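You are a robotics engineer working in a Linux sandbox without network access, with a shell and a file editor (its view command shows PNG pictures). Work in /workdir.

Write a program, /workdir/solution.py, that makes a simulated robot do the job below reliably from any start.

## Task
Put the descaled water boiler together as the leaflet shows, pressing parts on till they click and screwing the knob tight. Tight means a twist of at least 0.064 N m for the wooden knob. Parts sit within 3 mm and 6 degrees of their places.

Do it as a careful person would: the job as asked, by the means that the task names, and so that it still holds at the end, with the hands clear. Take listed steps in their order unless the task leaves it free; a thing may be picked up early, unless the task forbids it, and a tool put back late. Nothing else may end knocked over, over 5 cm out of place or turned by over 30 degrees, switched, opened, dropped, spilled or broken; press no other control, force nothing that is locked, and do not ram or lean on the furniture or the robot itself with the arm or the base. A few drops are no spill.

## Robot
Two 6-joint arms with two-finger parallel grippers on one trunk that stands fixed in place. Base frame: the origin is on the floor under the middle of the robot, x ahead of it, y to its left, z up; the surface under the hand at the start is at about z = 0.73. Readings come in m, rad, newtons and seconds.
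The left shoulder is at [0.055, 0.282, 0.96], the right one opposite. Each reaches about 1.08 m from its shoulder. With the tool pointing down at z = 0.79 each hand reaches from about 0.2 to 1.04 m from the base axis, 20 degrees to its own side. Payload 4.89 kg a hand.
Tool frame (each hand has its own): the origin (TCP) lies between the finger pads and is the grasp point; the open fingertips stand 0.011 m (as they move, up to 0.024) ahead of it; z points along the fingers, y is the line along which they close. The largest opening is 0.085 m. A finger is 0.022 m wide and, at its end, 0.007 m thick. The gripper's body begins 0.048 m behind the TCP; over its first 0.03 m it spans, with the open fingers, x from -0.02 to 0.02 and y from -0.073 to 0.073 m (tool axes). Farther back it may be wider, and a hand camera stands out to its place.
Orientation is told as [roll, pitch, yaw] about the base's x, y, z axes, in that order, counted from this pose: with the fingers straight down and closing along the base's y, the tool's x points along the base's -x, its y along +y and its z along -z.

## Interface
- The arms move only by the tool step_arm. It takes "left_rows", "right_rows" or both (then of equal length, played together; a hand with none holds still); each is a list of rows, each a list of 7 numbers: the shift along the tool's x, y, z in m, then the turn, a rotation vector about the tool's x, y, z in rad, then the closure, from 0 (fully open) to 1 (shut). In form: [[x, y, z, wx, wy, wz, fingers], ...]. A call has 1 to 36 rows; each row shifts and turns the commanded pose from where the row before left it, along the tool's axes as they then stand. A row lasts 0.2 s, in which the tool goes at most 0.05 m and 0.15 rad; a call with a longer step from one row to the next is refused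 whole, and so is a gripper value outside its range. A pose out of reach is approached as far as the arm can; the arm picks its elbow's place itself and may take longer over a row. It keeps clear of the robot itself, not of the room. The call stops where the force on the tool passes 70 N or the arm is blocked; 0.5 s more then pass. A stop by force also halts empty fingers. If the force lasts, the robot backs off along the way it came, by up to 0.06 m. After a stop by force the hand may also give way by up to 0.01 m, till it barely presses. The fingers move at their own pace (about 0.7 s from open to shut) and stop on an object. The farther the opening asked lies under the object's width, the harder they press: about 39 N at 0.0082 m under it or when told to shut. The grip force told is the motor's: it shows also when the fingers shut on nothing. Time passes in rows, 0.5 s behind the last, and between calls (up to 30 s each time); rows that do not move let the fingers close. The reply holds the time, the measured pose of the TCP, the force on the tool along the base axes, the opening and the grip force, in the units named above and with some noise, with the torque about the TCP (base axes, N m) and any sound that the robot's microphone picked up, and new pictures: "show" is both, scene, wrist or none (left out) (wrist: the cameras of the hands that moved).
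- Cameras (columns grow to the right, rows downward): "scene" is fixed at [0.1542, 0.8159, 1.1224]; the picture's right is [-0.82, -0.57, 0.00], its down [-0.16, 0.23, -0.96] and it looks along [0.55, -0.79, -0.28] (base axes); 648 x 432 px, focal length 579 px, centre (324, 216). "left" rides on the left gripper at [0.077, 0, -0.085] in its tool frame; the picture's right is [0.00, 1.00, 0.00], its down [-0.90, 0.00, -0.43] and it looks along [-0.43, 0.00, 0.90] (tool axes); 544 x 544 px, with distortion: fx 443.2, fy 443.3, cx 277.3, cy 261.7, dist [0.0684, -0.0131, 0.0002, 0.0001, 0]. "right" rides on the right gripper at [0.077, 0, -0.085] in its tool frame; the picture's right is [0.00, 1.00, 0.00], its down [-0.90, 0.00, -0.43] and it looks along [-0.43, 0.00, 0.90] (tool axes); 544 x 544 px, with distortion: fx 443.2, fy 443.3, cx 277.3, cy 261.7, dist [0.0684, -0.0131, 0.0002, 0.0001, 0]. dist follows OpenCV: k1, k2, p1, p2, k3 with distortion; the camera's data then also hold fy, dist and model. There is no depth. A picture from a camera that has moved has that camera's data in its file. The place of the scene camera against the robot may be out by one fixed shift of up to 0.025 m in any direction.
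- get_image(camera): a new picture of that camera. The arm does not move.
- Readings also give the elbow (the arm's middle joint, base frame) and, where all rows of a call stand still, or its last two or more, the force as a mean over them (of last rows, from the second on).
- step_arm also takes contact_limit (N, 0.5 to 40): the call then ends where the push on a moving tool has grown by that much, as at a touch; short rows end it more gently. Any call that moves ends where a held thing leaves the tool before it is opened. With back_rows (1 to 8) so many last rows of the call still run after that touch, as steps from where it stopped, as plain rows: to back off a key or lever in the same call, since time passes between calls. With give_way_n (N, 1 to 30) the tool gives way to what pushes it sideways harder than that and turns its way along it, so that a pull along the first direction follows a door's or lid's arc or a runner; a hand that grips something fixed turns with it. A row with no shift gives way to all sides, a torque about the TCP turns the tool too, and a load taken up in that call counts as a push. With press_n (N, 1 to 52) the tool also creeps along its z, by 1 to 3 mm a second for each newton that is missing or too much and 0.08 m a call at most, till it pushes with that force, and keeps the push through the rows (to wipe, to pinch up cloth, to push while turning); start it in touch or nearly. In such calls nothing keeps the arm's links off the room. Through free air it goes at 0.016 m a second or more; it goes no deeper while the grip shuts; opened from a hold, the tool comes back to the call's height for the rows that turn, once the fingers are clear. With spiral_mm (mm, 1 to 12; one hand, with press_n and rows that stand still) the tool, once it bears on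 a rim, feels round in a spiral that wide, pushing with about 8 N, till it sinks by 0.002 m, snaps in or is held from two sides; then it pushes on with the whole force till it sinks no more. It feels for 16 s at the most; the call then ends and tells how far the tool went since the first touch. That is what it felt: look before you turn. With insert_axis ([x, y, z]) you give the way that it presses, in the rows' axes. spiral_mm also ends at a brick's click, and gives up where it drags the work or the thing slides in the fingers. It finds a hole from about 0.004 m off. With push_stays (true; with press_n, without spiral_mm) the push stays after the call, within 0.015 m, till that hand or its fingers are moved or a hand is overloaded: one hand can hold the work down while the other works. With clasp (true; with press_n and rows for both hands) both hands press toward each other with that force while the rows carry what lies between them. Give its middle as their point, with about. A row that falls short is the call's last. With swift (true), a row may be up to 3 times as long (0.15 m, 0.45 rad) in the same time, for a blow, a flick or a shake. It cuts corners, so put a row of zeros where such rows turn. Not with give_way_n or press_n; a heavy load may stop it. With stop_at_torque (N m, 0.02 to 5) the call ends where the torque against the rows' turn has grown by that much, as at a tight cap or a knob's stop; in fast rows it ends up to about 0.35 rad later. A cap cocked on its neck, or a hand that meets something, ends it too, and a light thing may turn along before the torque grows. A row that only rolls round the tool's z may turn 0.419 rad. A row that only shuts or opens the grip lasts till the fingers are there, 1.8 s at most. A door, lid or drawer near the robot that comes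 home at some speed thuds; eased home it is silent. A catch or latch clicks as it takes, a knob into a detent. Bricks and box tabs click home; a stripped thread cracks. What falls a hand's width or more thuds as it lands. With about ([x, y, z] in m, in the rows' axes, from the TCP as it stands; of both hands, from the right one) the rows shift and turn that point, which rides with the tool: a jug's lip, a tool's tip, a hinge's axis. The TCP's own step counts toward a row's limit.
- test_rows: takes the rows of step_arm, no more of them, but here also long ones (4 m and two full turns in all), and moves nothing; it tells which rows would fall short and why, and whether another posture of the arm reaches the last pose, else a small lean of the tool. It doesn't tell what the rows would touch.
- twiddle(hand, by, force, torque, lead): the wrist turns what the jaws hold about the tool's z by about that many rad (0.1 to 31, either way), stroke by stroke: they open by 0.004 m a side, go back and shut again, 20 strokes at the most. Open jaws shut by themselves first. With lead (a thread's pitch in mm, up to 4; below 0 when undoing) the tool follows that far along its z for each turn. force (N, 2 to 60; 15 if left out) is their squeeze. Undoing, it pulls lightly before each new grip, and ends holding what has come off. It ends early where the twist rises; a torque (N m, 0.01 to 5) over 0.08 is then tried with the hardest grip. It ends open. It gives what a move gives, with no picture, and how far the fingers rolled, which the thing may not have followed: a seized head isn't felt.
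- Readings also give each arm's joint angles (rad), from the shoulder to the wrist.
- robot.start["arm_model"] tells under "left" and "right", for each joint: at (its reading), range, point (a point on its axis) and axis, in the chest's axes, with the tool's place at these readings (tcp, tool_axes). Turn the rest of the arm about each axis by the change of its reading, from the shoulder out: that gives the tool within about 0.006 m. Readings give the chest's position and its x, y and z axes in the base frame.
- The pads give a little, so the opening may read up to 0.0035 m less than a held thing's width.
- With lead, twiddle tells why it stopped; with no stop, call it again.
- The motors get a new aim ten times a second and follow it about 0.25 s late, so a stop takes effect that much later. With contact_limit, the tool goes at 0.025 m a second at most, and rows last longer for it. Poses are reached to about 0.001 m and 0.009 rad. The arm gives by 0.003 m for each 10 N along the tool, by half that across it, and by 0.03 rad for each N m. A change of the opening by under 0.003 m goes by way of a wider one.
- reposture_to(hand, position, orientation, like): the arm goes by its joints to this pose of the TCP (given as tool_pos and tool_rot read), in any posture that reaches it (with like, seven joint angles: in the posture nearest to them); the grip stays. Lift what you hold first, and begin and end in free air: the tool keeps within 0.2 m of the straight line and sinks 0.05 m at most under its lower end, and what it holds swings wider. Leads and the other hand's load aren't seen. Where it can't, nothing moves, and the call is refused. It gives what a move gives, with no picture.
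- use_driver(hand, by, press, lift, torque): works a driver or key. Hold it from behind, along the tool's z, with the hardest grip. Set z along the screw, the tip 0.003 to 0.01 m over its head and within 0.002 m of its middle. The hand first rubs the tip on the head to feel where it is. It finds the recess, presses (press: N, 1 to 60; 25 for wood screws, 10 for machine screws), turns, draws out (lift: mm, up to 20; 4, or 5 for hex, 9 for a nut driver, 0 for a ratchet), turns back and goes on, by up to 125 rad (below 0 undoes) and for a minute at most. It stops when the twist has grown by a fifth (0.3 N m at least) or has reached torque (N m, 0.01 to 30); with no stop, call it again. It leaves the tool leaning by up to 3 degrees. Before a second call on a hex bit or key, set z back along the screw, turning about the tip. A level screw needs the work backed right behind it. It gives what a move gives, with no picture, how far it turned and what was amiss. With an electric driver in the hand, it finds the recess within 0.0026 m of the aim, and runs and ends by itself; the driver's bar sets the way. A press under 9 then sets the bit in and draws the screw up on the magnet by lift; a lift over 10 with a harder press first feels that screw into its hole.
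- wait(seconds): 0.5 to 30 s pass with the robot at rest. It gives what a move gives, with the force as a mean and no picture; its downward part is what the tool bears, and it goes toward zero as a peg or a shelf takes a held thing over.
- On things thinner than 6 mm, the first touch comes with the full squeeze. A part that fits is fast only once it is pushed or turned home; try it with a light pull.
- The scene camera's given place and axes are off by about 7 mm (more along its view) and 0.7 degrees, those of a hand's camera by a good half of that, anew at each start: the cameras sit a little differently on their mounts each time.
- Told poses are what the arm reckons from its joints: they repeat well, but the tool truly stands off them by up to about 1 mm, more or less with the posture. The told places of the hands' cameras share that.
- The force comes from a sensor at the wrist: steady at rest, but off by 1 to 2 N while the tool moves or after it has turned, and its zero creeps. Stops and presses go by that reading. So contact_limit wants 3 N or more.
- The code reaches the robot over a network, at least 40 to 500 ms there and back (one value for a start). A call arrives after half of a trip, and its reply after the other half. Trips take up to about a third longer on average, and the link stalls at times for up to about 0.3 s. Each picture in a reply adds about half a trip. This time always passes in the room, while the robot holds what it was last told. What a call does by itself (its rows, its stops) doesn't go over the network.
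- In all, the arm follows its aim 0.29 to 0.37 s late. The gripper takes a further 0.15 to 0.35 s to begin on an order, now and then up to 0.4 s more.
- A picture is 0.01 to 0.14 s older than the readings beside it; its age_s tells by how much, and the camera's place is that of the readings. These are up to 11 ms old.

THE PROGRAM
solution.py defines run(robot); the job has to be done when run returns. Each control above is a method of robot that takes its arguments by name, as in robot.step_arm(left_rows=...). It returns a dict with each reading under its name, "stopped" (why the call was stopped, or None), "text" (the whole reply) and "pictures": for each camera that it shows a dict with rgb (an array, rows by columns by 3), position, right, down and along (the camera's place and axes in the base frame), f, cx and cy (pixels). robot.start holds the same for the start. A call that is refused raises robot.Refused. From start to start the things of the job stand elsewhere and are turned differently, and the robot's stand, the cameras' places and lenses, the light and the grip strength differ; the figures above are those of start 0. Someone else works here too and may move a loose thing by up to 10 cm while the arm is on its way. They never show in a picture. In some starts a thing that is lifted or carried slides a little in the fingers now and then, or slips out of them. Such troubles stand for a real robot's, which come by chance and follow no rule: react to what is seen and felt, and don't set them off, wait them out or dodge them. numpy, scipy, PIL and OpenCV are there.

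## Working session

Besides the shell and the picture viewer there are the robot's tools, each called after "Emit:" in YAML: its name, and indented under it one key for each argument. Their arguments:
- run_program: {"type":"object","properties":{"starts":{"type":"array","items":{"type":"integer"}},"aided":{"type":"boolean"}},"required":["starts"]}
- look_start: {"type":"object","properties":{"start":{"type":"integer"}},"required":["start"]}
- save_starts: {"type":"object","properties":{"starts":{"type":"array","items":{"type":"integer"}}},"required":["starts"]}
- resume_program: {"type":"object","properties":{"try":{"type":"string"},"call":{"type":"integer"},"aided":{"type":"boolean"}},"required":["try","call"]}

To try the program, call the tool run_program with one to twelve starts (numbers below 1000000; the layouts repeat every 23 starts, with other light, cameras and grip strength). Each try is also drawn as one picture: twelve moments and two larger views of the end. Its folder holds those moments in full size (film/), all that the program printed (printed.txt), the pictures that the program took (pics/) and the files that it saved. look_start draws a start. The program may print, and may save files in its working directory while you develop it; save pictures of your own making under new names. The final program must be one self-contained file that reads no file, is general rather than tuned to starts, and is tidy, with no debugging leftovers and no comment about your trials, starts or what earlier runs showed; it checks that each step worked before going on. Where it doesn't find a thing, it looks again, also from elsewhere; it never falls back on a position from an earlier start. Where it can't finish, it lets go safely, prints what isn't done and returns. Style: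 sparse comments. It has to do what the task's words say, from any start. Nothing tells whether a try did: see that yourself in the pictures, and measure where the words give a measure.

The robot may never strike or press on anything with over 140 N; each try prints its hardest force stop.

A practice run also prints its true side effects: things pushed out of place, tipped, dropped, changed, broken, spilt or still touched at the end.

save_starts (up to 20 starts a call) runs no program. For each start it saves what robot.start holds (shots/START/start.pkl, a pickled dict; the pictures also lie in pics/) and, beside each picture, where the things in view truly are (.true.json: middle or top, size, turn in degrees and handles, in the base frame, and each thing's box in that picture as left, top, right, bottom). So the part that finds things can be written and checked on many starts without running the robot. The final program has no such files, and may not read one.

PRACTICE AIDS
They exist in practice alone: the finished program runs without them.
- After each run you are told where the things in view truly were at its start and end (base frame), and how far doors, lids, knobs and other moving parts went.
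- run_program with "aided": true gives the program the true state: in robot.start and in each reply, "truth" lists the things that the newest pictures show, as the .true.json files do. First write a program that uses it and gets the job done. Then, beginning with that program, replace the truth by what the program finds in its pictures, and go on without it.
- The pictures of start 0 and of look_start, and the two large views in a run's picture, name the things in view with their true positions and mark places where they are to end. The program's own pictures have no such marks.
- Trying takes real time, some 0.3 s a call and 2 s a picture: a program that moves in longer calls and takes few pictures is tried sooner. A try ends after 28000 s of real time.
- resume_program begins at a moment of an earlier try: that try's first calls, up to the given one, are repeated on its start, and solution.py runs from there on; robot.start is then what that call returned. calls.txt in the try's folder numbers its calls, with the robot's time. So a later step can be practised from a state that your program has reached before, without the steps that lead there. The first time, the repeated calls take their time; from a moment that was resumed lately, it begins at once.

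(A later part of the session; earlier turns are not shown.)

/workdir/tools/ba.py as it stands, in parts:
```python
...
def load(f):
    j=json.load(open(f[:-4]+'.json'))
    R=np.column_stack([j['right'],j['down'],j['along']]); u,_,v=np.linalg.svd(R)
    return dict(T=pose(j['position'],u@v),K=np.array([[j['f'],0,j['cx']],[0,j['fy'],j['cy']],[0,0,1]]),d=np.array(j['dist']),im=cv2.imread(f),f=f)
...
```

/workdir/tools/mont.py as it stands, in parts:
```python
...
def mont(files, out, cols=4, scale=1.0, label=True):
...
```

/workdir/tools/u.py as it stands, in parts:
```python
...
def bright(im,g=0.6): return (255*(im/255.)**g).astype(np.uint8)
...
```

```bash
cd /workdir && ls && wc -l src/* dev/* tools/* && cat src/a_base.py src/b_shape.py
```

```text
dev
pics
runs
shots
solution.py
src
start0
tools
v
   91 src/a_base.py
  131 src/b_shape.py
   56 src/c_parts.py
  101 src/d_view.py
  109 src/f_hand.py
   15 dev/e1.py
   29 dev/e2.py
   49 dev/e3.py
   18 dev/e4.py
   59 dev/lib0.py
   15 dev/rec.py
   36 tools/ba.py
   19 tools/m_b2.py
   15 tools/m_body.py
    9 tools/m_hand.py
   24 tools/m_pad.py
   38 tools/m_parts.py
   63 tools/meas.py
   16 tools/mont.py
   18 tools/ortho.py
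   12 tools/u.py
  923 total
"""Puts the water boiler together: filter, steam tube, handle, switch cover, lamp lens, lid, knob."""
import itertools

import cv2
import numpy as np
from scipy import ndimage
from scipy.spatial import ConvexHull, cKDTree
from scipy.spatial.transform import Rotation

MM = 1e-3
DEG = np.pi / 180
X, Y, Z = np.eye(3)
DOWN = np.diag([-1.0, 1.0, -1.0])
TABLE = 0.73
BOARD_TOP = TABLE + 8 * MM
WIDE = 0.085


class Trouble(Exception):
    """A step did not work out."""


# ---------------------------------------------------------------- poses

def unit(v):
    v = np.asarray(v, float)
    return v / np.maximum(np.linalg.norm(v, axis=-1, keepdims=True), 1e-12)


def norm(v):
    return np.linalg.norm(v, axis=-1)


def wrap(a):
    return (a + np.pi) % (2 * np.pi) - np.pi


def rot(vec):
    return cv2.Rodrigues(np.asarray(vec, float))[0]


def rotvec(R):
    return Rotation.from_matrix(R[:3, :3]).as_rotvec()


def pose(p=(0, 0, 0), R=None):
    T = np.eye(4)
    T[:3, 3] = p
    if R is not None:
        T[:3, :3] = R
    return T


def inv(T):
    return pose(-T[:3, :3].T @ T[:3, 3], T[:3, :3].T)


def apply(T, pts):
    return np.asarray(pts, float) @ T[:3, :3].T + T[:3, 3]


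def shifted(T, d):
    return pose(T[:3, 3] + d, T[:3, :3])


def turned(T, vec, about):
    R = rot(vec)
    return pose(R @ (T[:3, 3] - about) + about, R @ T[:3, :3])


def frame(z, y):
    z = unit(z)
    y = unit(y - z * np.dot(y, z))
    return np.column_stack([np.cross(y, z), y, z])


def swing(a, b):
    """The shortest turn that takes direction a to b, as a rotation vector."""
    a, b = unit(a), unit(b)
    axis = np.cross(a, b)
    if norm(axis) < 1e-9 and a @ b < 0:
        return np.pi * unit(np.cross(a, X if abs(a[0]) < 0.9 else Y))
    return unit(axis) * np.arctan2(norm(axis), a @ b)


def heading(v):
    return np.arctan2(v[1], v[0])


def level(a):
    return np.array([np.cos(a), np.sin(a), 0.0])


# ---------------------------------------------------------------- shapes (given in mm)

def box(xs, ys, zs):
    return np.array(list(itertools.product(xs, ys, zs)), float)


def slab(xz, half):
    return np.array([(x, y, z) for x, z in xz for y in (-half, half)], float)


def rectangle(xs, ys, z):
    return [(xs[0], ys[0], z), (xs[1], ys[0], z), (xs[1], ys[1], z), (xs[0], ys[1], z), (xs[0], ys[0], z)]


def dotted(a, b, gap):
    n = max(1, int(round(norm(b - a) / gap)))
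    return a + np.outer((np.arange(n) + 0.5) / n, b - a), np.tile(unit(b - a), (n, 1))


def ring(x, r, z, gap):
    a = np.linspace(0, 2 * np.pi, int(np.clip(2 * np.pi * r / gap, 12, 140)), endpoint=False)
    return (np.column_stack([x + r * np.cos(a), r * np.sin(a), z + 0 * a]),
            np.column_stack([-np.sin(a), np.cos(a), 0 * a]))


class Shape:
    """Convex blocks and turned profiles (x of the axis, [(r, z), ...]), plus drawn lines, rings and wire hoops."""

    def __init__(self, blocks=(), lathes=(), lines=(), rings=(), hoops=(), plain=(), gap=1.2):
        self.gap = gap * MM
        self.hoops = [(*ring(0, r * MM, z * MM, self.gap), wire * MM) for r, z, wire in hoops]
        self.blocks = [np.asarray(b, float) * MM for b in (*blocks, *plain)]
        self.lathes = [(x * MM, np.asarray(p, float) * MM) for x, p in lathes]
        hulls = [ConvexHull(b) for b in self.blocks]
        self.planes = [np.unique(h.equations.round(7), axis=0) for h in hulls]
        edges = [np.zeros((2, 0, 3))] + [self.creases(h) for h in hulls[:len(blocks)]]
        for line in lines:
            line = np.asarray(line, float) * MM
            edges += [dotted(a, b, self.gap) for a, b in zip(line, line[1:])]
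        edges += [ring(x * MM, r * MM, z * MM, self.gap) for x, r, z in rings]
        self.points = np.vstack([e[0] for e in edges])
        self.tangents = np.vstack([e[1] for e in edges])
        self.pieces = list(self.blocks)
        for x, profile in self.lathes:
            for a, b in zip(profile, profile[1:]):
                if a[1] != b[1]:
                    self.pieces.append(np.vstack([ring(x, *a, 3 * MM)[0], ring(x, *b, 3 * MM)[0]]))
        self.corners = np.vstack(self.pieces)
        self.middle = (self.corners.min(0) + self.corners.max(0)) / 2

    def creases(self, hull):
        found = []
        for i, neighbours in enumerate(hull.neighbors):
            for k, j in enumerate(neighbours):
                if j > i and hull.equations[i, :3] @ hull.equations[j, :3] < 0.94:
                    found.append(dotted(*hull.points[np.delete(hull.simplices[i], k)], self.gap))
        pts, tans = np.vstack([f[0] for f in found]), np.vstack([f[1] for f in found])
        u = unit(np.cross(tans, [0.31, 0.53, 0.79]))
        v = np.cross(tans, u)
        filled = sum(self.contains(pts + 0.2 * MM * (np.cos(a) * u + np.sin(a) * v)).astype(int)
                     for a in np.arange(24) * np.pi / 12)
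        sharp = (abs(filled - 12) > 1) & (filled < 23)
        return pts[sharp], tans[sharp]

    def contains(self, pts):
        inside = np.zeros(len(pts), bool)
        for planes in self.planes:
            inside |= (pts @ planes[:, :3].T + planes[:, 3] < 1e-7).all(1)
        for x, profile in self.lathes:
            r, z = np.hypot(pts[:, 0] - x, pts[:, 1]), pts[:, 2]
            odd = np.zeros(len(pts), bool)
            for (r0, z0), (r1, z1) in zip(profile, np.roll(profile, -1, 0)):
                if z0 != z1:
                    odd ^= ((z0 > z) != (z1 > z)) & (r < r0 + (z - z0) * (r1 - r0) / (z1 - z0))
            inside |= odd
        return inside

    def hides(self, pts, eye):
        ray = unit(eye - pts)
        start = pts + 0.3 * MM * ray
        reach = norm(eye - pts)
        hidden = np.zeros(len(pts), bool)
        with np.errstate(divide="ignore", invalid="ignore"):
            for planes in self.planes:
                rate = ray @ planes[:, :3].T
                t = -(start @ planes[:, :3].T + planes[:, 3] + 0.02 * MM) / rate
                enter = np.where(rate < 0, t, 0).max(1)
                hidden |= (np.maximum(enter, 0) < np.where(rate >= 0, t, np.inf).min(1)) & (enter < reach)
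            for x, profile in self.lathes:
                q = start - x * X
                for (r0, z0), (r1, z1) in zip(profile, profile[1:]):
                    if z0 == z1:
                        t = (z0 - q[:, 2]) / ray[:, 2]
                        r = norm(q[:, :2] + t[:, None] * ray[:, :2])
                        hidden |= (t > 0) & (t < reach) & (r >= min(r0, r1)) & (r < max(r0, r1))
                        continue
                    slope = (r1 - r0) / (z1 - z0)
                    r, dr = r0 - 0.03 * MM + slope * (q[:, 2] - z0), slope * ray[:, 2]
                    a = (ray[:, :2] ** 2).sum(1) - dr ** 2
                    b = (q[:, :2] * ray[:, :2]).sum(1) - r * dr
                    root = np.sqrt(b * b - a * ((q[:, :2] ** 2).sum(1) - r * r))
                    for t in ((-b - root) / a, (-b + root) / a):
                        z = q[:, 2] + t * ray[:, 2]
                        hidden |= (t > 0) & (t < reach) & (z > min(z0, z1)) & (z < max(z0, z1))
        return hidden

    def outline(self, eye):
        """Points and directions of the edges seen from eye, in the shape's own frame."""
        pts, tans = [self.points], [self.tangents]
        for p, t, wire in self.hoops:
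            across = wire * unit(np.cross(t, eye - p))
            pts += [p + across, p - across]
            tans += [t, t]
        for x, profile in self.lathes:
            e = eye - x * X
            for (r0, z0), (r1, z1) in zip(profile, profile[1:]):
                if z1 - z0 < 2 * MM:
                    continue
                cosine = (r0 + (r1 - r0) / (z1 - z0) * (e[2] - z0)) / max(norm(e[:2]), 1e-9)
                if abs(cosine) < 1:
                    for sign in (-1, 1):
                        out = level(heading(e) + sign * np.arccos(cosine))
                        p, t = dotted(x * X + r0 * out + z0 * Z, x * X + r1 * out + z1 * Z,
                                      max(self.gap, (z1 - z0) / 40))
                        pts.append(p)
                        tans.append(t)
        pts, tans = np.vstack(pts), np.vstack(tans)
        seen = ~self.hides(pts, eye) & (abs((unit(eye - pts) * tans).sum(1)) < 0.97)
        return pts[seen], tans[seen]
```

```bash
cd /workdir && cat src/c_parts.py src/d_view.py src/f_hand.py dev/rec.py dev/e4.py
```

```text
def body_shape():
    blocks = [box((54, 81.8), (-10.7, 10.7), (104.5, 122)), box((61, 81.8), (-10.7, 10.7), (9, 30))]
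    lines = [rectangle((67.55, 76.45), (-6.4, 6.4), z) for z in (30, 122)]
    lines.append([(-49, 21.5, 139.2), (-79.2, 0, 139.2), (-49, -21.5, 139.2)])
    for s in (-1, 1):
        blocks.append(box((-47.8, -34.1), (13.9 * s, 22.5 * s), (58, 107.8)))
        lines += [[(x, 13.9 * s, 60), (x, 13.9 * s, 106)] for x in (-41.3, -37.3)]
    wall = [(0, 12), (63.6, 12), (63.6, 22.5), (61.1, 22.5), (54.5, 127), (53, 128.9), (51.5, 128), (59, 24), (0, 24)]
    return Shape(blocks, [(0, wall)], lines, [(0, 61.2, 22.5), (30, 2.6, 35.2)], [(51.4, 138.1, 2.3)], gap=1.5)


def filter_shape():
    plate = [(x, s * y, z) for x in (-1.75, 1.75) for s in (-1, 1) for y, z in ((18, 65.6), (18, 2.2), (15.8, 0))]
    mesh = [[(x, y, z) for y, z, _ in rectangle((-14.1, 14.1), (6.6, 46.9), 0)] for x in (-1.75, 1.75)]
    return Shape([plate, box((1.75, 20), (-7, 7), (49.7, 62))], lines=mesh)


def handle_shape():
    sides = [[(61, 122.2), (61, 140), (119.2, 140), (119.2, 122.2)],
             [(119.2, 140), (127.1, 140), (134.9, 132.5), (138.8, 117.5), (119.2, 110)],
             [(138.8, 117.5), (119.2, 110), (135.8, 54.5), (118.4, 62)],
             [(135.8, 54.5), (118.4, 62), (116.9, 30.2), (105.5, 44.7)],
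             [(116.9, 30.2), (105.5, 44.7), (66.7, 30.2), (66.7, 44.7)]]
    pegs = [box((68.1, 75.9), (-5.8, 5.8), zs) for zs in ((107.6, 122.2), (13.2, 30.2))]
    return Shape([slab(s, 12) for s in sides] + pegs, lines=[rectangle((93.7, 116.3), (-6.3, 6.3), 140)],
                 rings=[(74.6, 4, 140)], gap=1.5)


def turned_shape(profile, rings, gap=1.2):
    return Shape(lathes=[(0, [(0, 0), *profile, (0, profile[-1][1])])], rings=[(0, r, z) for r, z in rings], gap=gap)


def finger_tip(gap):
    """How far the fingertips stand ahead of the TCP at this opening."""
    return np.sqrt(0.05715 ** 2 - (gap / 2 - 0.0049) ** 2) - 0.0326


def pad_shape(gap):
    z, lines, plain = finger_tip(gap) / MM + 0.15, [], []
    for s in (-1, 1):
        inner, seam, outer = (s * (gap / MM / 2 + d) for d in (-0.05, 1.5, 6.55))
        lines += [[(11, seam, z - 4), (11, seam, z - 37.4), (11, outer, z - 37.4), (11, outer, z - 4)],
                  [(7, inner, z), (-7, inner, z)], [(-11, inner, z - 4), (-11, inner, z - 37.4)],
                  [(9.6, inner, z - 1.4), (9.6, outer, z - 1.4)]]
        plain.append(box((-11, 11), (inner, outer), (z - 37.4, z - 4)))
    return Shape(lines=lines, plain=plain, gap=0.9)


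def finger_blocks(gap):
    y, z = gap / MM / 2, finger_tip(gap) / MM
    link = [(x, v, w) for half, v, w in ((14, y + 1, z - 36), (14, y + 33, z - 41), (20, 8, -70), (14, 64 + y / 4, -72))
            for x in (-half, half)]
    finger = [box((-11, 11), (y, y + 6.8), (z - 38, z)), box((-8, 8), (y + 6, y + 13), (z - 38, z - 6.5)), np.array(link)]
    return finger + [block * (1, -1, 1) for block in finger]


# ---------------------------------------------------------------- pictures

def sample(image, uv):
    flat = np.ascontiguousarray(uv, np.float32).reshape(-1, 2)
    padded = np.vstack([flat, np.zeros((-len(flat) % 512 or 512, 2), np.float32)]).reshape(-1, 512, 2)
    out = cv2.remap(image, padded, None, cv2.INTER_LINEAR, borderMode=cv2.BORDER_REPLICATE)
    return out.reshape((-1,) + image.shape[2:])[:len(flat)].reshape(uv.shape[:-1] + image.shape[2:])


class Mount:
    """How a camera truly sits against its told place."""

    def __init__(self):
        self.offset = np.eye(4)


class View:
    def __init__(self, picture, mount):
        u, _, v = np.linalg.svd(np.column_stack([picture["right"], picture["down"], picture["along"]]))
        self.told = pose(picture["position"], u @ v)
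        self.mount = mount
        self.focal = np.array([picture["f"], picture.get("fy", picture["f"])], float)
        self.centre = np.array([picture["cx"], picture["cy"]], float)
        self.dist = np.array(picture.get("dist", np.zeros(5)), float)
        self.rgb = np.asarray(picture["rgb"], np.uint8)
        self.size = np.array(self.rgb.shape[1::-1])
        self.free = np.ones(self.rgb.shape[:2], np.uint8)
        self.screens = []
        self._slopes = None

    @property
    def T(self):
        return self.told @ self.mount.offset

    @property
    def eye(self):
        return self.T[:3, 3]

    @property
    def slopes(self):
        if self._slopes is None:
            log = np.log(cv2.GaussianBlur(self.rgb.astype(np.float32), (0, 0), 0.7) + 25)
            self._slopes = [cv2.Sobel(log, cv2.CV_32F, dx, 1 - dx, scale=1 / 8) for dx in (1, 0)]
        return self._slopes

    def pixels(self, q):
        x, y = (q[..., i] / np.maximum(q[..., 2], 0.01) for i in (0, 1))
        k1, k2, p1, p2, k3 = self.dist
        r2 = np.minimum(x * x + y * y, 1.5)
        k = 1 + r2 * (k1 + r2 * (k2 + r2 * k3))
        return np.stack([x * k + 2 * p1 * x * y + p2 * (r2 + 2 * x * x),
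                         y * k + 2 * p2 * x * y + p1 * (r2 + 2 * y * y)], -1) * self.focal + self.centre

    def project(self, pts):
        return self.pixels(apply(inv(self.T), pts))

    def rays(self, uv):
        K = np.array([[self.focal[0], 0, self.centre[0]], [0, self.focal[1], self.centre[1]], [0, 0, 1]])
        xy = cv2.undistortPoints(np.asarray(uv, float).reshape(-1, 1, 2), K, self.dist)[:, 0]
        return unit(np.column_stack([xy, np.ones(len(xy))]) @ self.T[:3, :3].T)

    def on_level(self, uv, z):
        rays = self.rays(uv)
        return self.eye + rays * ((z - self.eye[2]) / np.minimum(rays[:, 2:], -1e-3))

    def shows(self, uv, margin=4):
        return ((uv > margin) & (uv < self.size - 1 - margin)).all(-1) & (sample(self.free, uv) > 0)

    def edges_of(self, shape, T):
        """The visible edge points of a placed shape: in its frame, in pixels, and their pixel normals."""
        pts, tans = shape.outline(apply(inv(T), self.eye))
        world = apply(T, pts)
        uv = self.project(world)
        seen = self.shows(uv)
        for other, place in self.screens:
            if other is not shape:
                seen &= ~other.hides(apply(inv(place), world), apply(inv(place), self.eye))
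        pts, uv = pts[seen], uv[seen]
        along = unit(self.project(apply(T, pts + 0.1 * MM * tans[seen])) - uv)
        return pts, uv, np.column_stack([-along[:, 1], along[:, 0]])

    def contrast(self, uv, normals):
        gx, gy = (sample(g, uv) for g in self.slopes)
        nx, ny = normals[..., :1], normals[..., 1:]
        return np.maximum(norm(gx * nx + gy * ny) - 0.5 * norm(gy * nx - gx * ny), 0)

    def find_edges(self, uv, normals, reach):
        """Offset along each normal to the likeliest edge in the picture, and how clear it is."""
        steps = np.arange(-np.ceil(reach) - 1, np.ceil(reach) + 1.1)
        along = np.column_stack([normals[:, 1], -normals[:, 0]])[:, None]
        line = uv[:, None] + steps[:, None] * normals[:, None]
        c = sum(self.contrast(line + s * along, normals[:, None]) for s in (-1, 0, 1)) / 3
        before, mid, after = c[:, :-2], c[:, 1:-1], c[:, 2:]
        clear = mid ** 2 / (mid ** 2 + 0.03 ** 2)
        merit = clear * mid ** 0.3 * np.exp(-(steps[1:-1] / reach) ** 2) * (mid >= before) * (mid > after)
        at = np.arange(len(uv)), merit.argmax(1)
        bend = np.minimum(before[at] - 2 * mid[at] + after[at], -1e-9)
        fine = np.clip(0.5 * (before[at] - after[at]) / bend, -0.5, 0.5)
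        return steps[1:-1][at[1]] + fine, clear[at] * (merit[at] > 0)


# ---------------------------------------------------------------- arms

class Arm:
    """Closed-form kinematics in the elbow-up posture; the left arm is the right one mirrored."""

    def __init__(self, start, side):
        model = start["arm_model"][side]
        joints = [0, 1, 3, 4, 5, 6]
        point, axis = np.array(model["point"])[joints], np.array(model["axis"])[joints]
        self.flip = np.array([1.0, -1.0 if side == "left" else 1.0, 1.0])
        self.base = point[0] + start["chest position"]
        self.upper, self.fore = (norm(np.cross(point[i + 1] - point[i], axis[1])) for i in (1, 2))
        self.aside = abs((point[4] - point[0]) @ axis[1])
        self.wrist = abs((point[5] - point[3]) @ axis[4])
        self.tool = abs((model["tcp"] - point[4]) @ axis[5])
        self.low, self.high = np.array(model["range"])[joints].T + [[0.12], [-0.12]]
        self.low[[2, 3, 4]] = 0.4, 0.0, 0.45
        self.high[[3, 4]] = 3.8, 2.7

    def joints(self, T):
        p, x, z = (T[..., :3, 3] - self.base) * self.flip, T[..., :3, 0] * self.flip, T[..., :3, 2] * self.flip
        w = p - self.tool * z
        q1 = np.arctan2(w[..., 1], w[..., 0]) - np.arcsin(np.minimum(self.aside / norm(w[..., :2]), 1))
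        ahead = np.stack([np.cos(q1), np.sin(q1), 0 * q1], -1)
        side = np.cross(Z, ahead)
        link = unit(np.cross(z, side))
        w = w - self.wrist * link
        r, h = (w * ahead).sum(-1), w[..., 2]
        q3 = np.arccos(np.clip((r * r + h * h - self.upper ** 2 - self.fore ** 2) / (2 * self.upper * self.fore), -1, 1))
        q2 = np.arctan2(r, h) - np.arctan2(self.fore * np.sin(q3), self.upper + self.fore * np.cos(q3))
        q4 = q2 + q3 + np.arctan2(link[..., 2], (link * ahead).sum(-1))
        q5 = np.arccos(np.clip((z * side).sum(-1), -1, 1))
        q6 = np.arctan2((np.cross(x, link) * z).sum(-1), -(link * x).sum(-1))
        return np.stack([q1, q2, q3, q4, q5, q6], -1)

    def reaches(self, T):
        q = self.joints(T)
        return ((q > self.low) & (q < self.high)).all(-1)

    def chain(self, q):
        """Elbow, forearm's end, the two wrist joints and the tool's pose."""
        ahead = level(q[0])
        side = np.cross(Z, ahead)
        pitch = q[3] - q[1] - q[2]
        link = ahead * np.cos(pitch) + Z * np.sin(pitch)
        z = side * np.cos(q[4]) + np.cross(side, link) * np.sin(q[4])
        x = rot(z * q[5]) @ -link
        steps = [self.upper * (ahead * np.sin(q[1]) + Z * np.cos(q[1])),
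                 self.fore * (ahead * np.sin(q[1] + q[2]) + Z * np.cos(q[1] + q[2])),
                 self.aside * side, self.wrist * link, self.tool * z]
        pts = self.base + np.cumsum(steps, 0) * self.flip
        x, z = x * self.flip, z * self.flip
        return pts[:4], pose(pts[4], np.column_stack([x, np.cross(z, x), z]))


class Hand:
    def __init__(self, robot, side):
        self.robot, self.side = robot, side
        self.sign = 1 if side == "left" else -1
        self.arm = Arm(robot.start, side)
        self.mount = Mount()
        self.read(robot.start)
        self.opening = WIDE
        self.camera = inv(self.T) @ View(robot.start["pictures"][side], self.mount).told

    def read(self, reply):
        self.reply = reply
        R = Rotation.from_euler("xyz", reply[self.side + "_tool_rot"]).as_matrix() @ DOWN
        self.T = pose(reply[self.side + "_tool_pos"], R)
        self.force = np.array(reply[self.side + "_wrist_force"])
        self.torque = np.array(reply[self.side + "_ft_torque"])
        self.gap = reply[self.side + "_finger_gap"]
        return reply

    def rows(self, targets, step=0.048, turn=0.145, still=0):
        closure = float(np.clip(1 - self.opening / WIDE, 0, 1))
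        rows, T = [], self.T
        for target in targets:
            d, w = target[:3, 3] - T[:3, 3], rotvec(inv(T) @ target)
            n = int(np.ceil(max(norm(d) / step, norm(w) / turn, 1)))
            rows += [[*(d @ T[:3, :3] @ rot(w * i / n) / n), *(w / n), closure] for i in range(n)]
            T = target
        return [[float(v) for v in row] for row in rows] + [[0.0] * 6 + [closure]] * still

    def send(self, rows, **options):
        for i in range(0, len(rows), 36):
            self.read(self.robot.step_arm(**{self.side + "_rows": rows[i:i + 36]}, **options))
            if self.reply["stopped"]:
                break
        return self.reply

    def move(self, *targets, step=0.048, turn=0.145, still=0, **options):
        return self.send(self.rows(targets, step, turn, still), **options)

    def roll(self, angle, still=0):
        n = int(np.ceil(abs(angle) / 0.4))
        rest = self.rows([], still=1)
        return self.send([[0.0] * 5 + [float(angle / n), rest[0][6]]] * n + rest * still)

    def fingers(self, opening):
        self.opening = opening
        return self.move(still=1)

    def look(self, picture=None):
        view = View(picture or self.robot.get_image(camera=self.side)["pictures"][self.side], self.mount)
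        view.tool, view.gap, view.told = self.T, self.gap, self.T @ self.camera
        return view

import pickle, time
np.set_printoptions(precision=4, suppress=True, linewidth=200)
_look = Hand.look
_n = [0]
def look(self, picture=None):
    truth = None
    if picture is None:
        r = self.robot.get_image(camera=self.side); picture = r["pictures"][self.side]; truth = r.get('truth')
    v = _look(self, picture)
    d = dict(picture); d['rgb'] = cv2.imencode('.png', d['rgb'])[1]
    pickle.dump(dict(pic=d, side=self.side, tool=self.T, gap=self.gap, camera=self.camera, offset=self.mount.offset, truth=truth), open(f'v{_n[0]:03d}.pkl', 'wb'))
    v.name = _n[0]; _n[0] += 1
    return v
Hand.look = look
def run(robot):
    hands = [Hand(robot, s) for s in ('left', 'right')]
    for h in hands:
        h.look(robot.start['pictures'][h.side])
    for x, y in ((0.48, 0.2), (0.48, 0.42), (0.68, 0.40), (0.68, 0.18)):
        rows = [h.rows([pose([x, y * h.sign, 1.08], DOWN)]) for h in hands]
        n = max(map(len, rows)) + 1
        r = robot.step_arm(**{h.side + '_rows': w + h.rows([], still=n - len(w)) for h, w in zip(hands, rows)})
        for h in hands: h.read(r); h.look()
    for h in hands[::-1]:
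        o = hands[1 - hands.index(h)]
        o.move(pose([0.5, 0.48 * o.sign, 1.08], o.T[:3, :3]))
        b = {t['name']: t for t in robot.start['truth']}['water boiler body']['centre']
        T = pose([b[0], b[1], 0.98], DOWN)
        while not h.arm.reaches(T): T = shifted(T, 0.01 * unit((h.arm.base - T[:3, 3]) * [1, 1, 0]))
        h.move(T); h.roll(-1.4, 1); h.look()
        for i in range(2): h.roll(1.4, 1); h.look()
        print(h.arm.joints(h.T) - np.delete(h.reply[h.side + '_joint angles'], 2), abs(h.arm.chain(h.arm.joints(h.T))[1] - h.T).max(), h.reply['stopped'])
```

```bash
cd /workdir && cat tools/meas.py tools/m_parts.py tools/u.py tools/mont.py; cat shots/0/*.true.json 2>/dev/null | head -c 3000; ls shots/0 shots/0/pics
```

```text
from u import *
for f in ('a_base','b_shape','d_view'): exec(open(f'/workdir/src/{f}.py').read())
np.set_printoptions(precision=4,suppress=True,linewidth=200)
def loadpic(f):
    j=json.load(open(f[:-4]+'.json')); j['rgb']=cv2.imread(f)[...,::-1]; return j
def views(run,mounts):
    out={}
    for f in pics(run):
        n,c=os.path.basename(f)[:-4].split('_')
        if c in mounts: out[int(n)]=View(loadpic(f),mounts[c]); out[int(n)].name=n
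    return out
def overlay(v,shape,T,size=480,g=0.6,pad=12,dots=True):
    pts,uv,n=v.edges_of(shape,T)
    if len(uv)==0: return np.zeros((size,size,3),np.uint8)
    c=(uv.min(0)+uv.max(0))/2; r=(uv.max(0)-uv.min(0)).max()/2+pad; s=size/2/r
    M=np.array([[s,0,size/2-s*c[0]],[0,s,size/2-s*c[1]]])
    im=cv2.warpAffine(bright(v.rgb[...,::-1],g),M,(size,size),flags=cv2.INTER_CUBIC)
    if dots:
        for p in uv: cv2.circle(im,tuple(np.int32((M@[*p,1])*16)),12,(0,255,0),-1,cv2.LINE_AA,4)
    cv2.putText(im,str(getattr(v,'name','')),(3,14),0,0.5,(0,255,255),1)
    return im
def dpose(x): return pose(x[:3]*MM,rot(x[3:6]*DEG))
def measure(make,par,groups,free=(),mounts=(),sig=(10,10,10,10,10,10),reaches=(8,6,4,3,2,2,1.5,1.5),psig=3,fixed=()):
    """groups: list of [T, views]; fits poses, shape parameters, mounts"""
    par=dict(par); free=list(free); ng=len(groups); N=6*ng+6*len(mounts)+len(free)
    acc=np.zeros(N); prior=1/np.r_[np.tile(sig,ng),np.tile([5,5,5,.5,.5,.5],len(mounts)),[psig]*len(free)]**2
    for reach in reaches:
        S=make(**par); Sd=[make(**{**par,k:par[k]+0.02}) for k in free]
        H=np.diag(prior); b=-prior*acc; rs=[]
        for S0,T,v in fixed:
            pts,uv,n=v.edges_of(S0,T); off,w=v.find_edges(uv,n,reach); w=w/(1+(off/(reach*0.4))**2); J=np.zeros((len(pts),N))
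            for k in range(6):
                for mi,m in enumerate(mounts):
                    if v.mount is m: J[:,6*ng+6*mi+k]=((v.pixels(apply(inv(v.T@dpose(np.eye(6)[k]*0.01))@T,pts))-uv)*n).sum(1)/0.01
            H+=J.T@(J*w[:,None]); b+=J.T@(w*off)
        for gi,(T,vs) in enumerate(groups):
            for v in vs:
                pts,uv,n=v.edges_of(S,T)
                if not len(pts): continue
                off,w=v.find_edges(uv,n,reach)
                w=w/(1+(off/(reach*0.4))**2); J=np.zeros((len(pts),N)); rs.append(off[w>0.2])
                mid=apply(T,S.middle)
                for k in range(6):
                    e=np.eye(6)[k]*0.01
                    T2=shifted(turned(T,e[3:]*DEG,mid),e[:3]*MM)
                    J[:,6*gi+k]=((v.project(apply(T2,pts))-uv)*n).sum(1)/0.01
                    for mi,m in enumerate(mounts):
                        if v.mount is m: J[:,6*ng+6*mi+k]=((v.pixels(apply(inv(v.T@dpose(e))@T,pts))-uv)*n).sum(1)/0.01
                for k,S2 in enumerate(Sd):
                    p2,_=S2.outline(apply(inv(T),v.eye)); d,i=cKDTree(p2).query(pts)
                    J[:,N-len(free)+k]=np.where(d<0.1*MM,((v.project(apply(T,p2[i]))-uv)*n).sum(1)/0.02,0)
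                H+=J.T@(J*w[:,None]); b+=J.T@(w*off)
        x=np.linalg.solve(H,b); acc+=x
        for gi,g in enumerate(groups): g[0]=shifted(turned(g[0],x[6*gi+3:6*gi+6]*DEG,apply(g[0],S.middle)),x[6*gi:6*gi+3]*MM)
        for mi,m in enumerate(mounts): m.offset=m.offset@dpose(x[6*ng+6*mi:][:6])
        for k,nm in enumerate(free): par[nm]+=x[N-len(free)+k]
    sd=np.sqrt(np.diag(np.linalg.inv(H)))
    print('rms',np.sqrt(np.mean(np.concatenate(rs)**2)),' '.join(f'{k}={par[k]:.2f}({sd[N-len(free)+i]:.2f})' for i,k in enumerate(free)))
    for g in groups: print('  pose',g[0][:3,3],'mid',apply(g[0],S.middle),Rotation.from_matrix(g[0][:3,:3]).as_euler('xyz',degrees=True).round(2))
    for m in mounts: print('  mount',m.offset[:3,3]/MM,rotvec(m.offset)/DEG)
    return par
import inspect
def defaults(f): return {k:p.default for k,p in inspect.signature(f).parameters.items()}
from meas import *
M={'left':Mount(),'right':Mount()}
M['left'].offset=dpose(np.array([-0.1,-4.15,6.05,0.33,-0.31,-0.35]))
M['right'].offset=dpose(np.array([-3.03,-2.55,2.56,-0.04,-0.06,-0.04]))
def handle(x0=60,x1=127,x2=135,z2=132,x3=138,z3=118,x4=119.5,z4=110,x5=135.5,z5=54,x6=117,z6=60,x7=117,x8=107,z8=46,x9=65,zu=108,zl=13,pw=6,pt=4,z0=122,z9=30,w=12):
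    return Shape([slab([(x0,z0),(x0,140),(x4,140),(x4,z0)],w),slab([(x4,140),(x1,140),(x2,z2),(x3,z3),(x4,z4)],w),slab([(x3,z3),(x4,z4),(x5,z5),(x6,z6)],w),
      slab([(x5,z5),(x6,z6),(x7,z9),(x8,z8)],w),slab([(x7,z9),(x8,z8),(x9,z9),(x9,z8)],w),box((72-pt,72+pt),(-pw,pw),(zu,z0)),box((72-pt,72+pt),(-pw,pw),(zl,z9))])
def cover(a=13.3,b=8.3,h=19,s=8,c=11,d=6):
    return Shape([box((-a,a),(-b,b),(s,h)),box((-c,c),(-d,d),(0,s))])
def lens(r=6.9,s=8,h=19,rs=3.5,rt=6.5,rb=3):
    return Shape(lathes=[(0,[(0,0),(rb,0),(rs,1),(rs,s),(r,s),(r,h-1),(rt,h),(0,h)])],rings=[(0,rb,0),(0,r,s),(0,rt,h)],gap=1)
def knob(rb=10,z1=10,r=15,z2=21.5,rt=14.3,h=22.5):
    return Shape(lathes=[(0,[(0,0),(rb,0),(r,z1),(r,z2),(rt,h),(0,h)])],rings=[(0,rb,0),(0,r,z1),(0,rt,h)],gap=1.2)
def lid(rs=48,z1=8,r=54,z2=12,z3=19,rh=14,z4=28,rp=2.8,h=37):
    return Shape(lathes=[(0,[(0,0),(rs,0),(rs,z1),(r,z1),(r,z2),(35,z3-1),(rh,z3),(rh,z4),(rp,z4),(rp,h),(0,h)])],rings=[(0,rs,0),(0,r,z1),(0,r,z2),(0,rh,z3),(0,rh,z4),(0,rp,h)],gap=1.2)
def tube(r=7,ri=4.4,h=103):
    return Shape(lathes=[(0,[(0,0),(r,0),(r,h),(0,h)])],rings=[(0,r,0),(0,r,h),(0,ri,h)])
def filt(t=2,w=18,h=66,c=2,tx=20,tw=7,t0=50,t1=62,mw=13.5,m0=6,m1=46):
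    plate=[(x,s*y,z) for x in (-t,t) for s in (-1,1) for y,z in ((w,h),(w,c),(w-c,0))]
    return Shape([plate,box((t,tx),(-tw,tw),(t0,t1))],lines=[[(x,-mw,m0),(x,mw,m0),(x,mw,m1),(x,-mw,m1),(x,-mw,m0)] for x in (-t,t)])
if __name__=='__main__':
    V=views(4,M); ims=[]
    def do(f,T,ids,sig,fix=(),re=(10,8,6,4,3),more=[]):
        G=[[T,[V[i] for i in ids]]]+more; p=defaults(f); print(f.__name__)
        measure(f,p,G,sig=sig,reaches=re)
        p=measure(f,p,G,free=[k for k in p if k not in fix],sig=sig,reaches=(5,4,3,3,2,2),psig=1)
        ims.extend(overlay(v,f(**p),g[0],300) for g in G for v in g[1])
    Rh=np.column_stack([level(-91*DEG),-Z,level(-1*DEG)])
    Th=lambda x,y:pose(np.array([x,y,0.7495])-Rh@[0.099,0,0.0765],Rh)
    do(handle,Th(0.577,-0.186),[41],(5,5,.5,.1,.1,2),fix=['w'],more=[[Th(0.542,-0.141),[V[44],V[46]]]])
    do(cover,pose([0.6165,-0.372,0.7375],rot(101*DEG*Z)),[50,52,54],(5,5,1,.1,.1,3))
    do(lens,pose([0.6925,-0.346,0.7375]),[58,61,63],(5,5,1,.1,.1,.1))
    do(knob,pose([0.569,0.3505,0.737]),[76,79,81],(5,5,1,.1,.1,.1))
    do(lid,pose([0.688,0.3425,0.737]),[68,70,73],(5,5,1,.1,.1,.1))
    do(tube,pose([0.521,0.2105,0.737]),[86,88],(5,5,1,1,1,.1))
    zf=level(-9*DEG); xf=level(81*DEG)*np.cos(32*DEG)-Z*np.sin(32*DEG); Rf=np.column_stack([xf,np.cross(zf,xf),zf])
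    do(filt,pose(np.array([0.486,0.128,0.7405])-Rf@[0.009,0,0.033],Rf),[92,94,97,99],(5,5,5,9,9,9))
    mont(ims,'../v/a.png',7)
import cv2,glob,sys,json,numpy as np,os
from mont import mont
def pics(run,cam='*'):
    d=glob.glob(f'/workdir/runs/{int(run):03d}_*')[0]
    return [f for f in sorted(glob.glob(f'{d}/pics/*_{cam}.png'),key=lambda f:int(os.path.basename(f).split('_')[0])) if not os.path.basename(f).startswith('000')]
def bright(im,g=0.6): return (255*(im/255.)**g).astype(np.uint8)
def crop(f,r=272,c=(277,262),s=1,g=0.6):
    im=bright(cv2.imread(f),g)
    im=cv2.getRectSubPix(im,(2*r,2*r),c)
    im=cv2.resize(im,None,fx=s,fy=s,interpolation=cv2.INTER_CUBIC if s>=1 else cv2.INTER_AREA)
    cv2.putText(im,os.path.basename(f)[:-4],(3,14),0,0.5,(0,255,255),1)
    return im
import sys, cv2, numpy as np
def mont(files, out, cols=4, scale=1.0, label=True):
    ims=[]
    for f in files:
        im=cv2.imread(f) if isinstance(f,str) else f.copy()
        if scale!=1: im=cv2.resize(im,None,fx=scale,fy=scale,interpolation=cv2.INTER_AREA if scale<1 else cv2.INTER_CUBIC)
        if label and isinstance(f,str): cv2.putText(im,f[-32:],(3,14),0,0.45,(0,255,255),1)
        ims.append(im)
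    h=max(i.shape[0] for i in ims); w=max(i.shape[1] for i in ims)
    rows=(len(ims)+cols-1)//cols
    M=np.zeros((rows*h,cols*w,3),np.uint8)
    for k,i in enumerate(ims):
        M[k//cols*h:k//cols*h+i.shape[0],k%cols*w:k%cols*w+i.shape[1]]=i
    cv2.imwrite(out,M)
if __name__=='__main__':
    mont(sys.argv[4:],sys.argv[1],int(sys.argv[2]),float(sys.argv[3]))
shots/0:
pics
start.pkl

shots/0/pics:
000_left.json
000_left.png
000_left.true.json
000_right.json
000_right.png
000_right.true.json
000_scene.json
000_scene.png
000_scene.true.json
```

```bash
cd /workdir && cat shots/0/pics/000_scene.true.json | python -c "
import json,sys
d=json.load(sys.stdin)
for t in (d if isinstance(d,list) else d['things']): print(t)"; cat > tools/vw.py <<'E'
import pickle,glob,cv2,numpy as np,sys
from mont import mont
from u import bright
def img(f):
    d=pickle.load(open(f,'rb')); im=cv2.imdecode(d['pic']['rgb'],1)[...,::-1].copy(); im=bright(im,0.7); cv2.putText(im,f[-22:-4],(3,18),0,0.7,(0,255,255),2); return im
if __name__=='__main__':
    mont([img(f) for f in sys.argv[3:]],'/workdir/v/a.png',int(sys.argv[1]),float(sys.argv[2]))
E
cd tools && python vw.py 4 0.75 ../runs/006_start4/v0*.pkl
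```

```text
{'name': 'water boiler body', 'centre': [0.633, 0.011, 0.8], 'size': [0.161, 0.128, 0.14], 'yaw': -88.0, 'tilt': 0, 'foot_top_z': [0.73, 0.87], 'box': [325, 188, 399, 287]}
{'name': 'scale filter', 'centre': [0.487, 0.128, 0.742], 'size': [0.022, 0.036, 0.066], 'yaw': 81.0, 'tilt': 90, 'foot_top_z': [0.721, 0.763], 'box': [384, 292, 433, 322]}
{'name': 'steam tube', 'centre': [0.522, 0.21, 0.789], 'size': [0.014, 0.014, 0.103], 'yaw': -91.0, 'tilt': 0, 'foot_top_z': [0.738, 0.841], 'box': [352, 257, 363, 332]}
{'name': 'water boiler handle', 'centre': [0.577, -0.187, 0.75], 'size': [0.078, 0.024, 0.127], 'yaw': -91.0, 'tilt': 90, 'foot_top_z': [0.738, 0.762], 'box': [401, 224, 466, 253]}
{'name': 'switch cover', 'centre': [0.617, -0.373, 0.747], 'size': [0.027, 0.017, 0.019], 'yaw': 101.0, 'tilt': 0, 'foot_top_z': [0.738, 0.757], 'box': [452, 209, 462, 220]}
{'name': 'lamp lens', 'centre': [0.693, -0.347, 0.748], 'size': [0.014, 0.014, 0.02], 'yaw': -142.0, 'tilt': 0, 'foot_top_z': [0.738, 0.758], 'box': [418, 207, 425, 216]}
{'name': 'water boiler lid', 'centre': [0.689, 0.342, 0.756], 'size': [0.108, 0.108, 0.037], 'yaw': -67.0, 'tilt': 0, 'foot_top_z': [0.738, 0.775], 'box': [157, 308, 240, 352]}
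{'name': 'wooden knob', 'centre': [0.57, 0.35, 0.749], 'size': [0.03, 0.03, 0.023], 'yaw': -152.0, 'tilt': 0, 'foot_top_z': [0.738, 0.761], 'box': [250, 341, 275, 367]}
{'name': 'boiler handle board', 'centre': [0.591, -0.239, 0.738], 'size': [0.29, 0.27, 0.016], 'yaw': -91.0, 'tilt': 0, 'foot_top_z': [0.73, 0.746], 'box': [397, 211, 531, 276]}
{'name': 'boiler lid board', 'centre': [0.594, 0.298, 0.744], 'size': [0.29, 0.27, 0.028], 'yaw': -91.0, 'tilt': 0, 'foot_top_z': [0.73, 0.758], 'box': [118, 283, 417, 432]}
{'name': 'water boiler leaflet', 'centre': [0.996, 0.241, 0.863], 'size': [0.42, 0.193, 0.265], 'yaw': -91.0, 'tilt': 0, 'foot_top_z': [0.73, 0.995], 'box': [0, 107, 241, 328]}
{'name': 'kettle lid', 'centre': [0.99, -0.306, 0.924], 'handles': [[0.99, -0.306, 0.935]], 'moves': 'turns', 'axis': [0.99, -0.15, 0.0], 'pivot': [0.982, -0.358, 0.925], 'now': -0.0, 'shut_open': [0.0, 82.0], 'box': [283, 119, 327, 132]}
{'name': 'cup', 'centre': [0.864, -0.117, 0.767], 'size': [0.122, 0.092, 0.064], 'yaw': -86.0, 'tilt': 0, 'foot_top_z': [0.735, 0.8], 'box': [274, 196, 319, 235]}
{'name': 'silver sachet', 'centre': [0.837, 0.048, 0.733], 'corners': [[0.895, 0.007, 0.732], [0.896, 0.087, 0.732], [0.779, 0.089, 0.733], [0.778, 0.009, 0.732]], 'top_z': 0.737, 'box': [223, 244, 297, 268]}
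{'name': 'saucer', 'centre': [0.863, -0.1, 0.741], 'size': [0.146, 0.146, 0.022], 'yaw': -90.0, 'tilt': 0, 'foot_top_z': [0.73, 0.752], 'box': [261, 217, 329, 239]}
```

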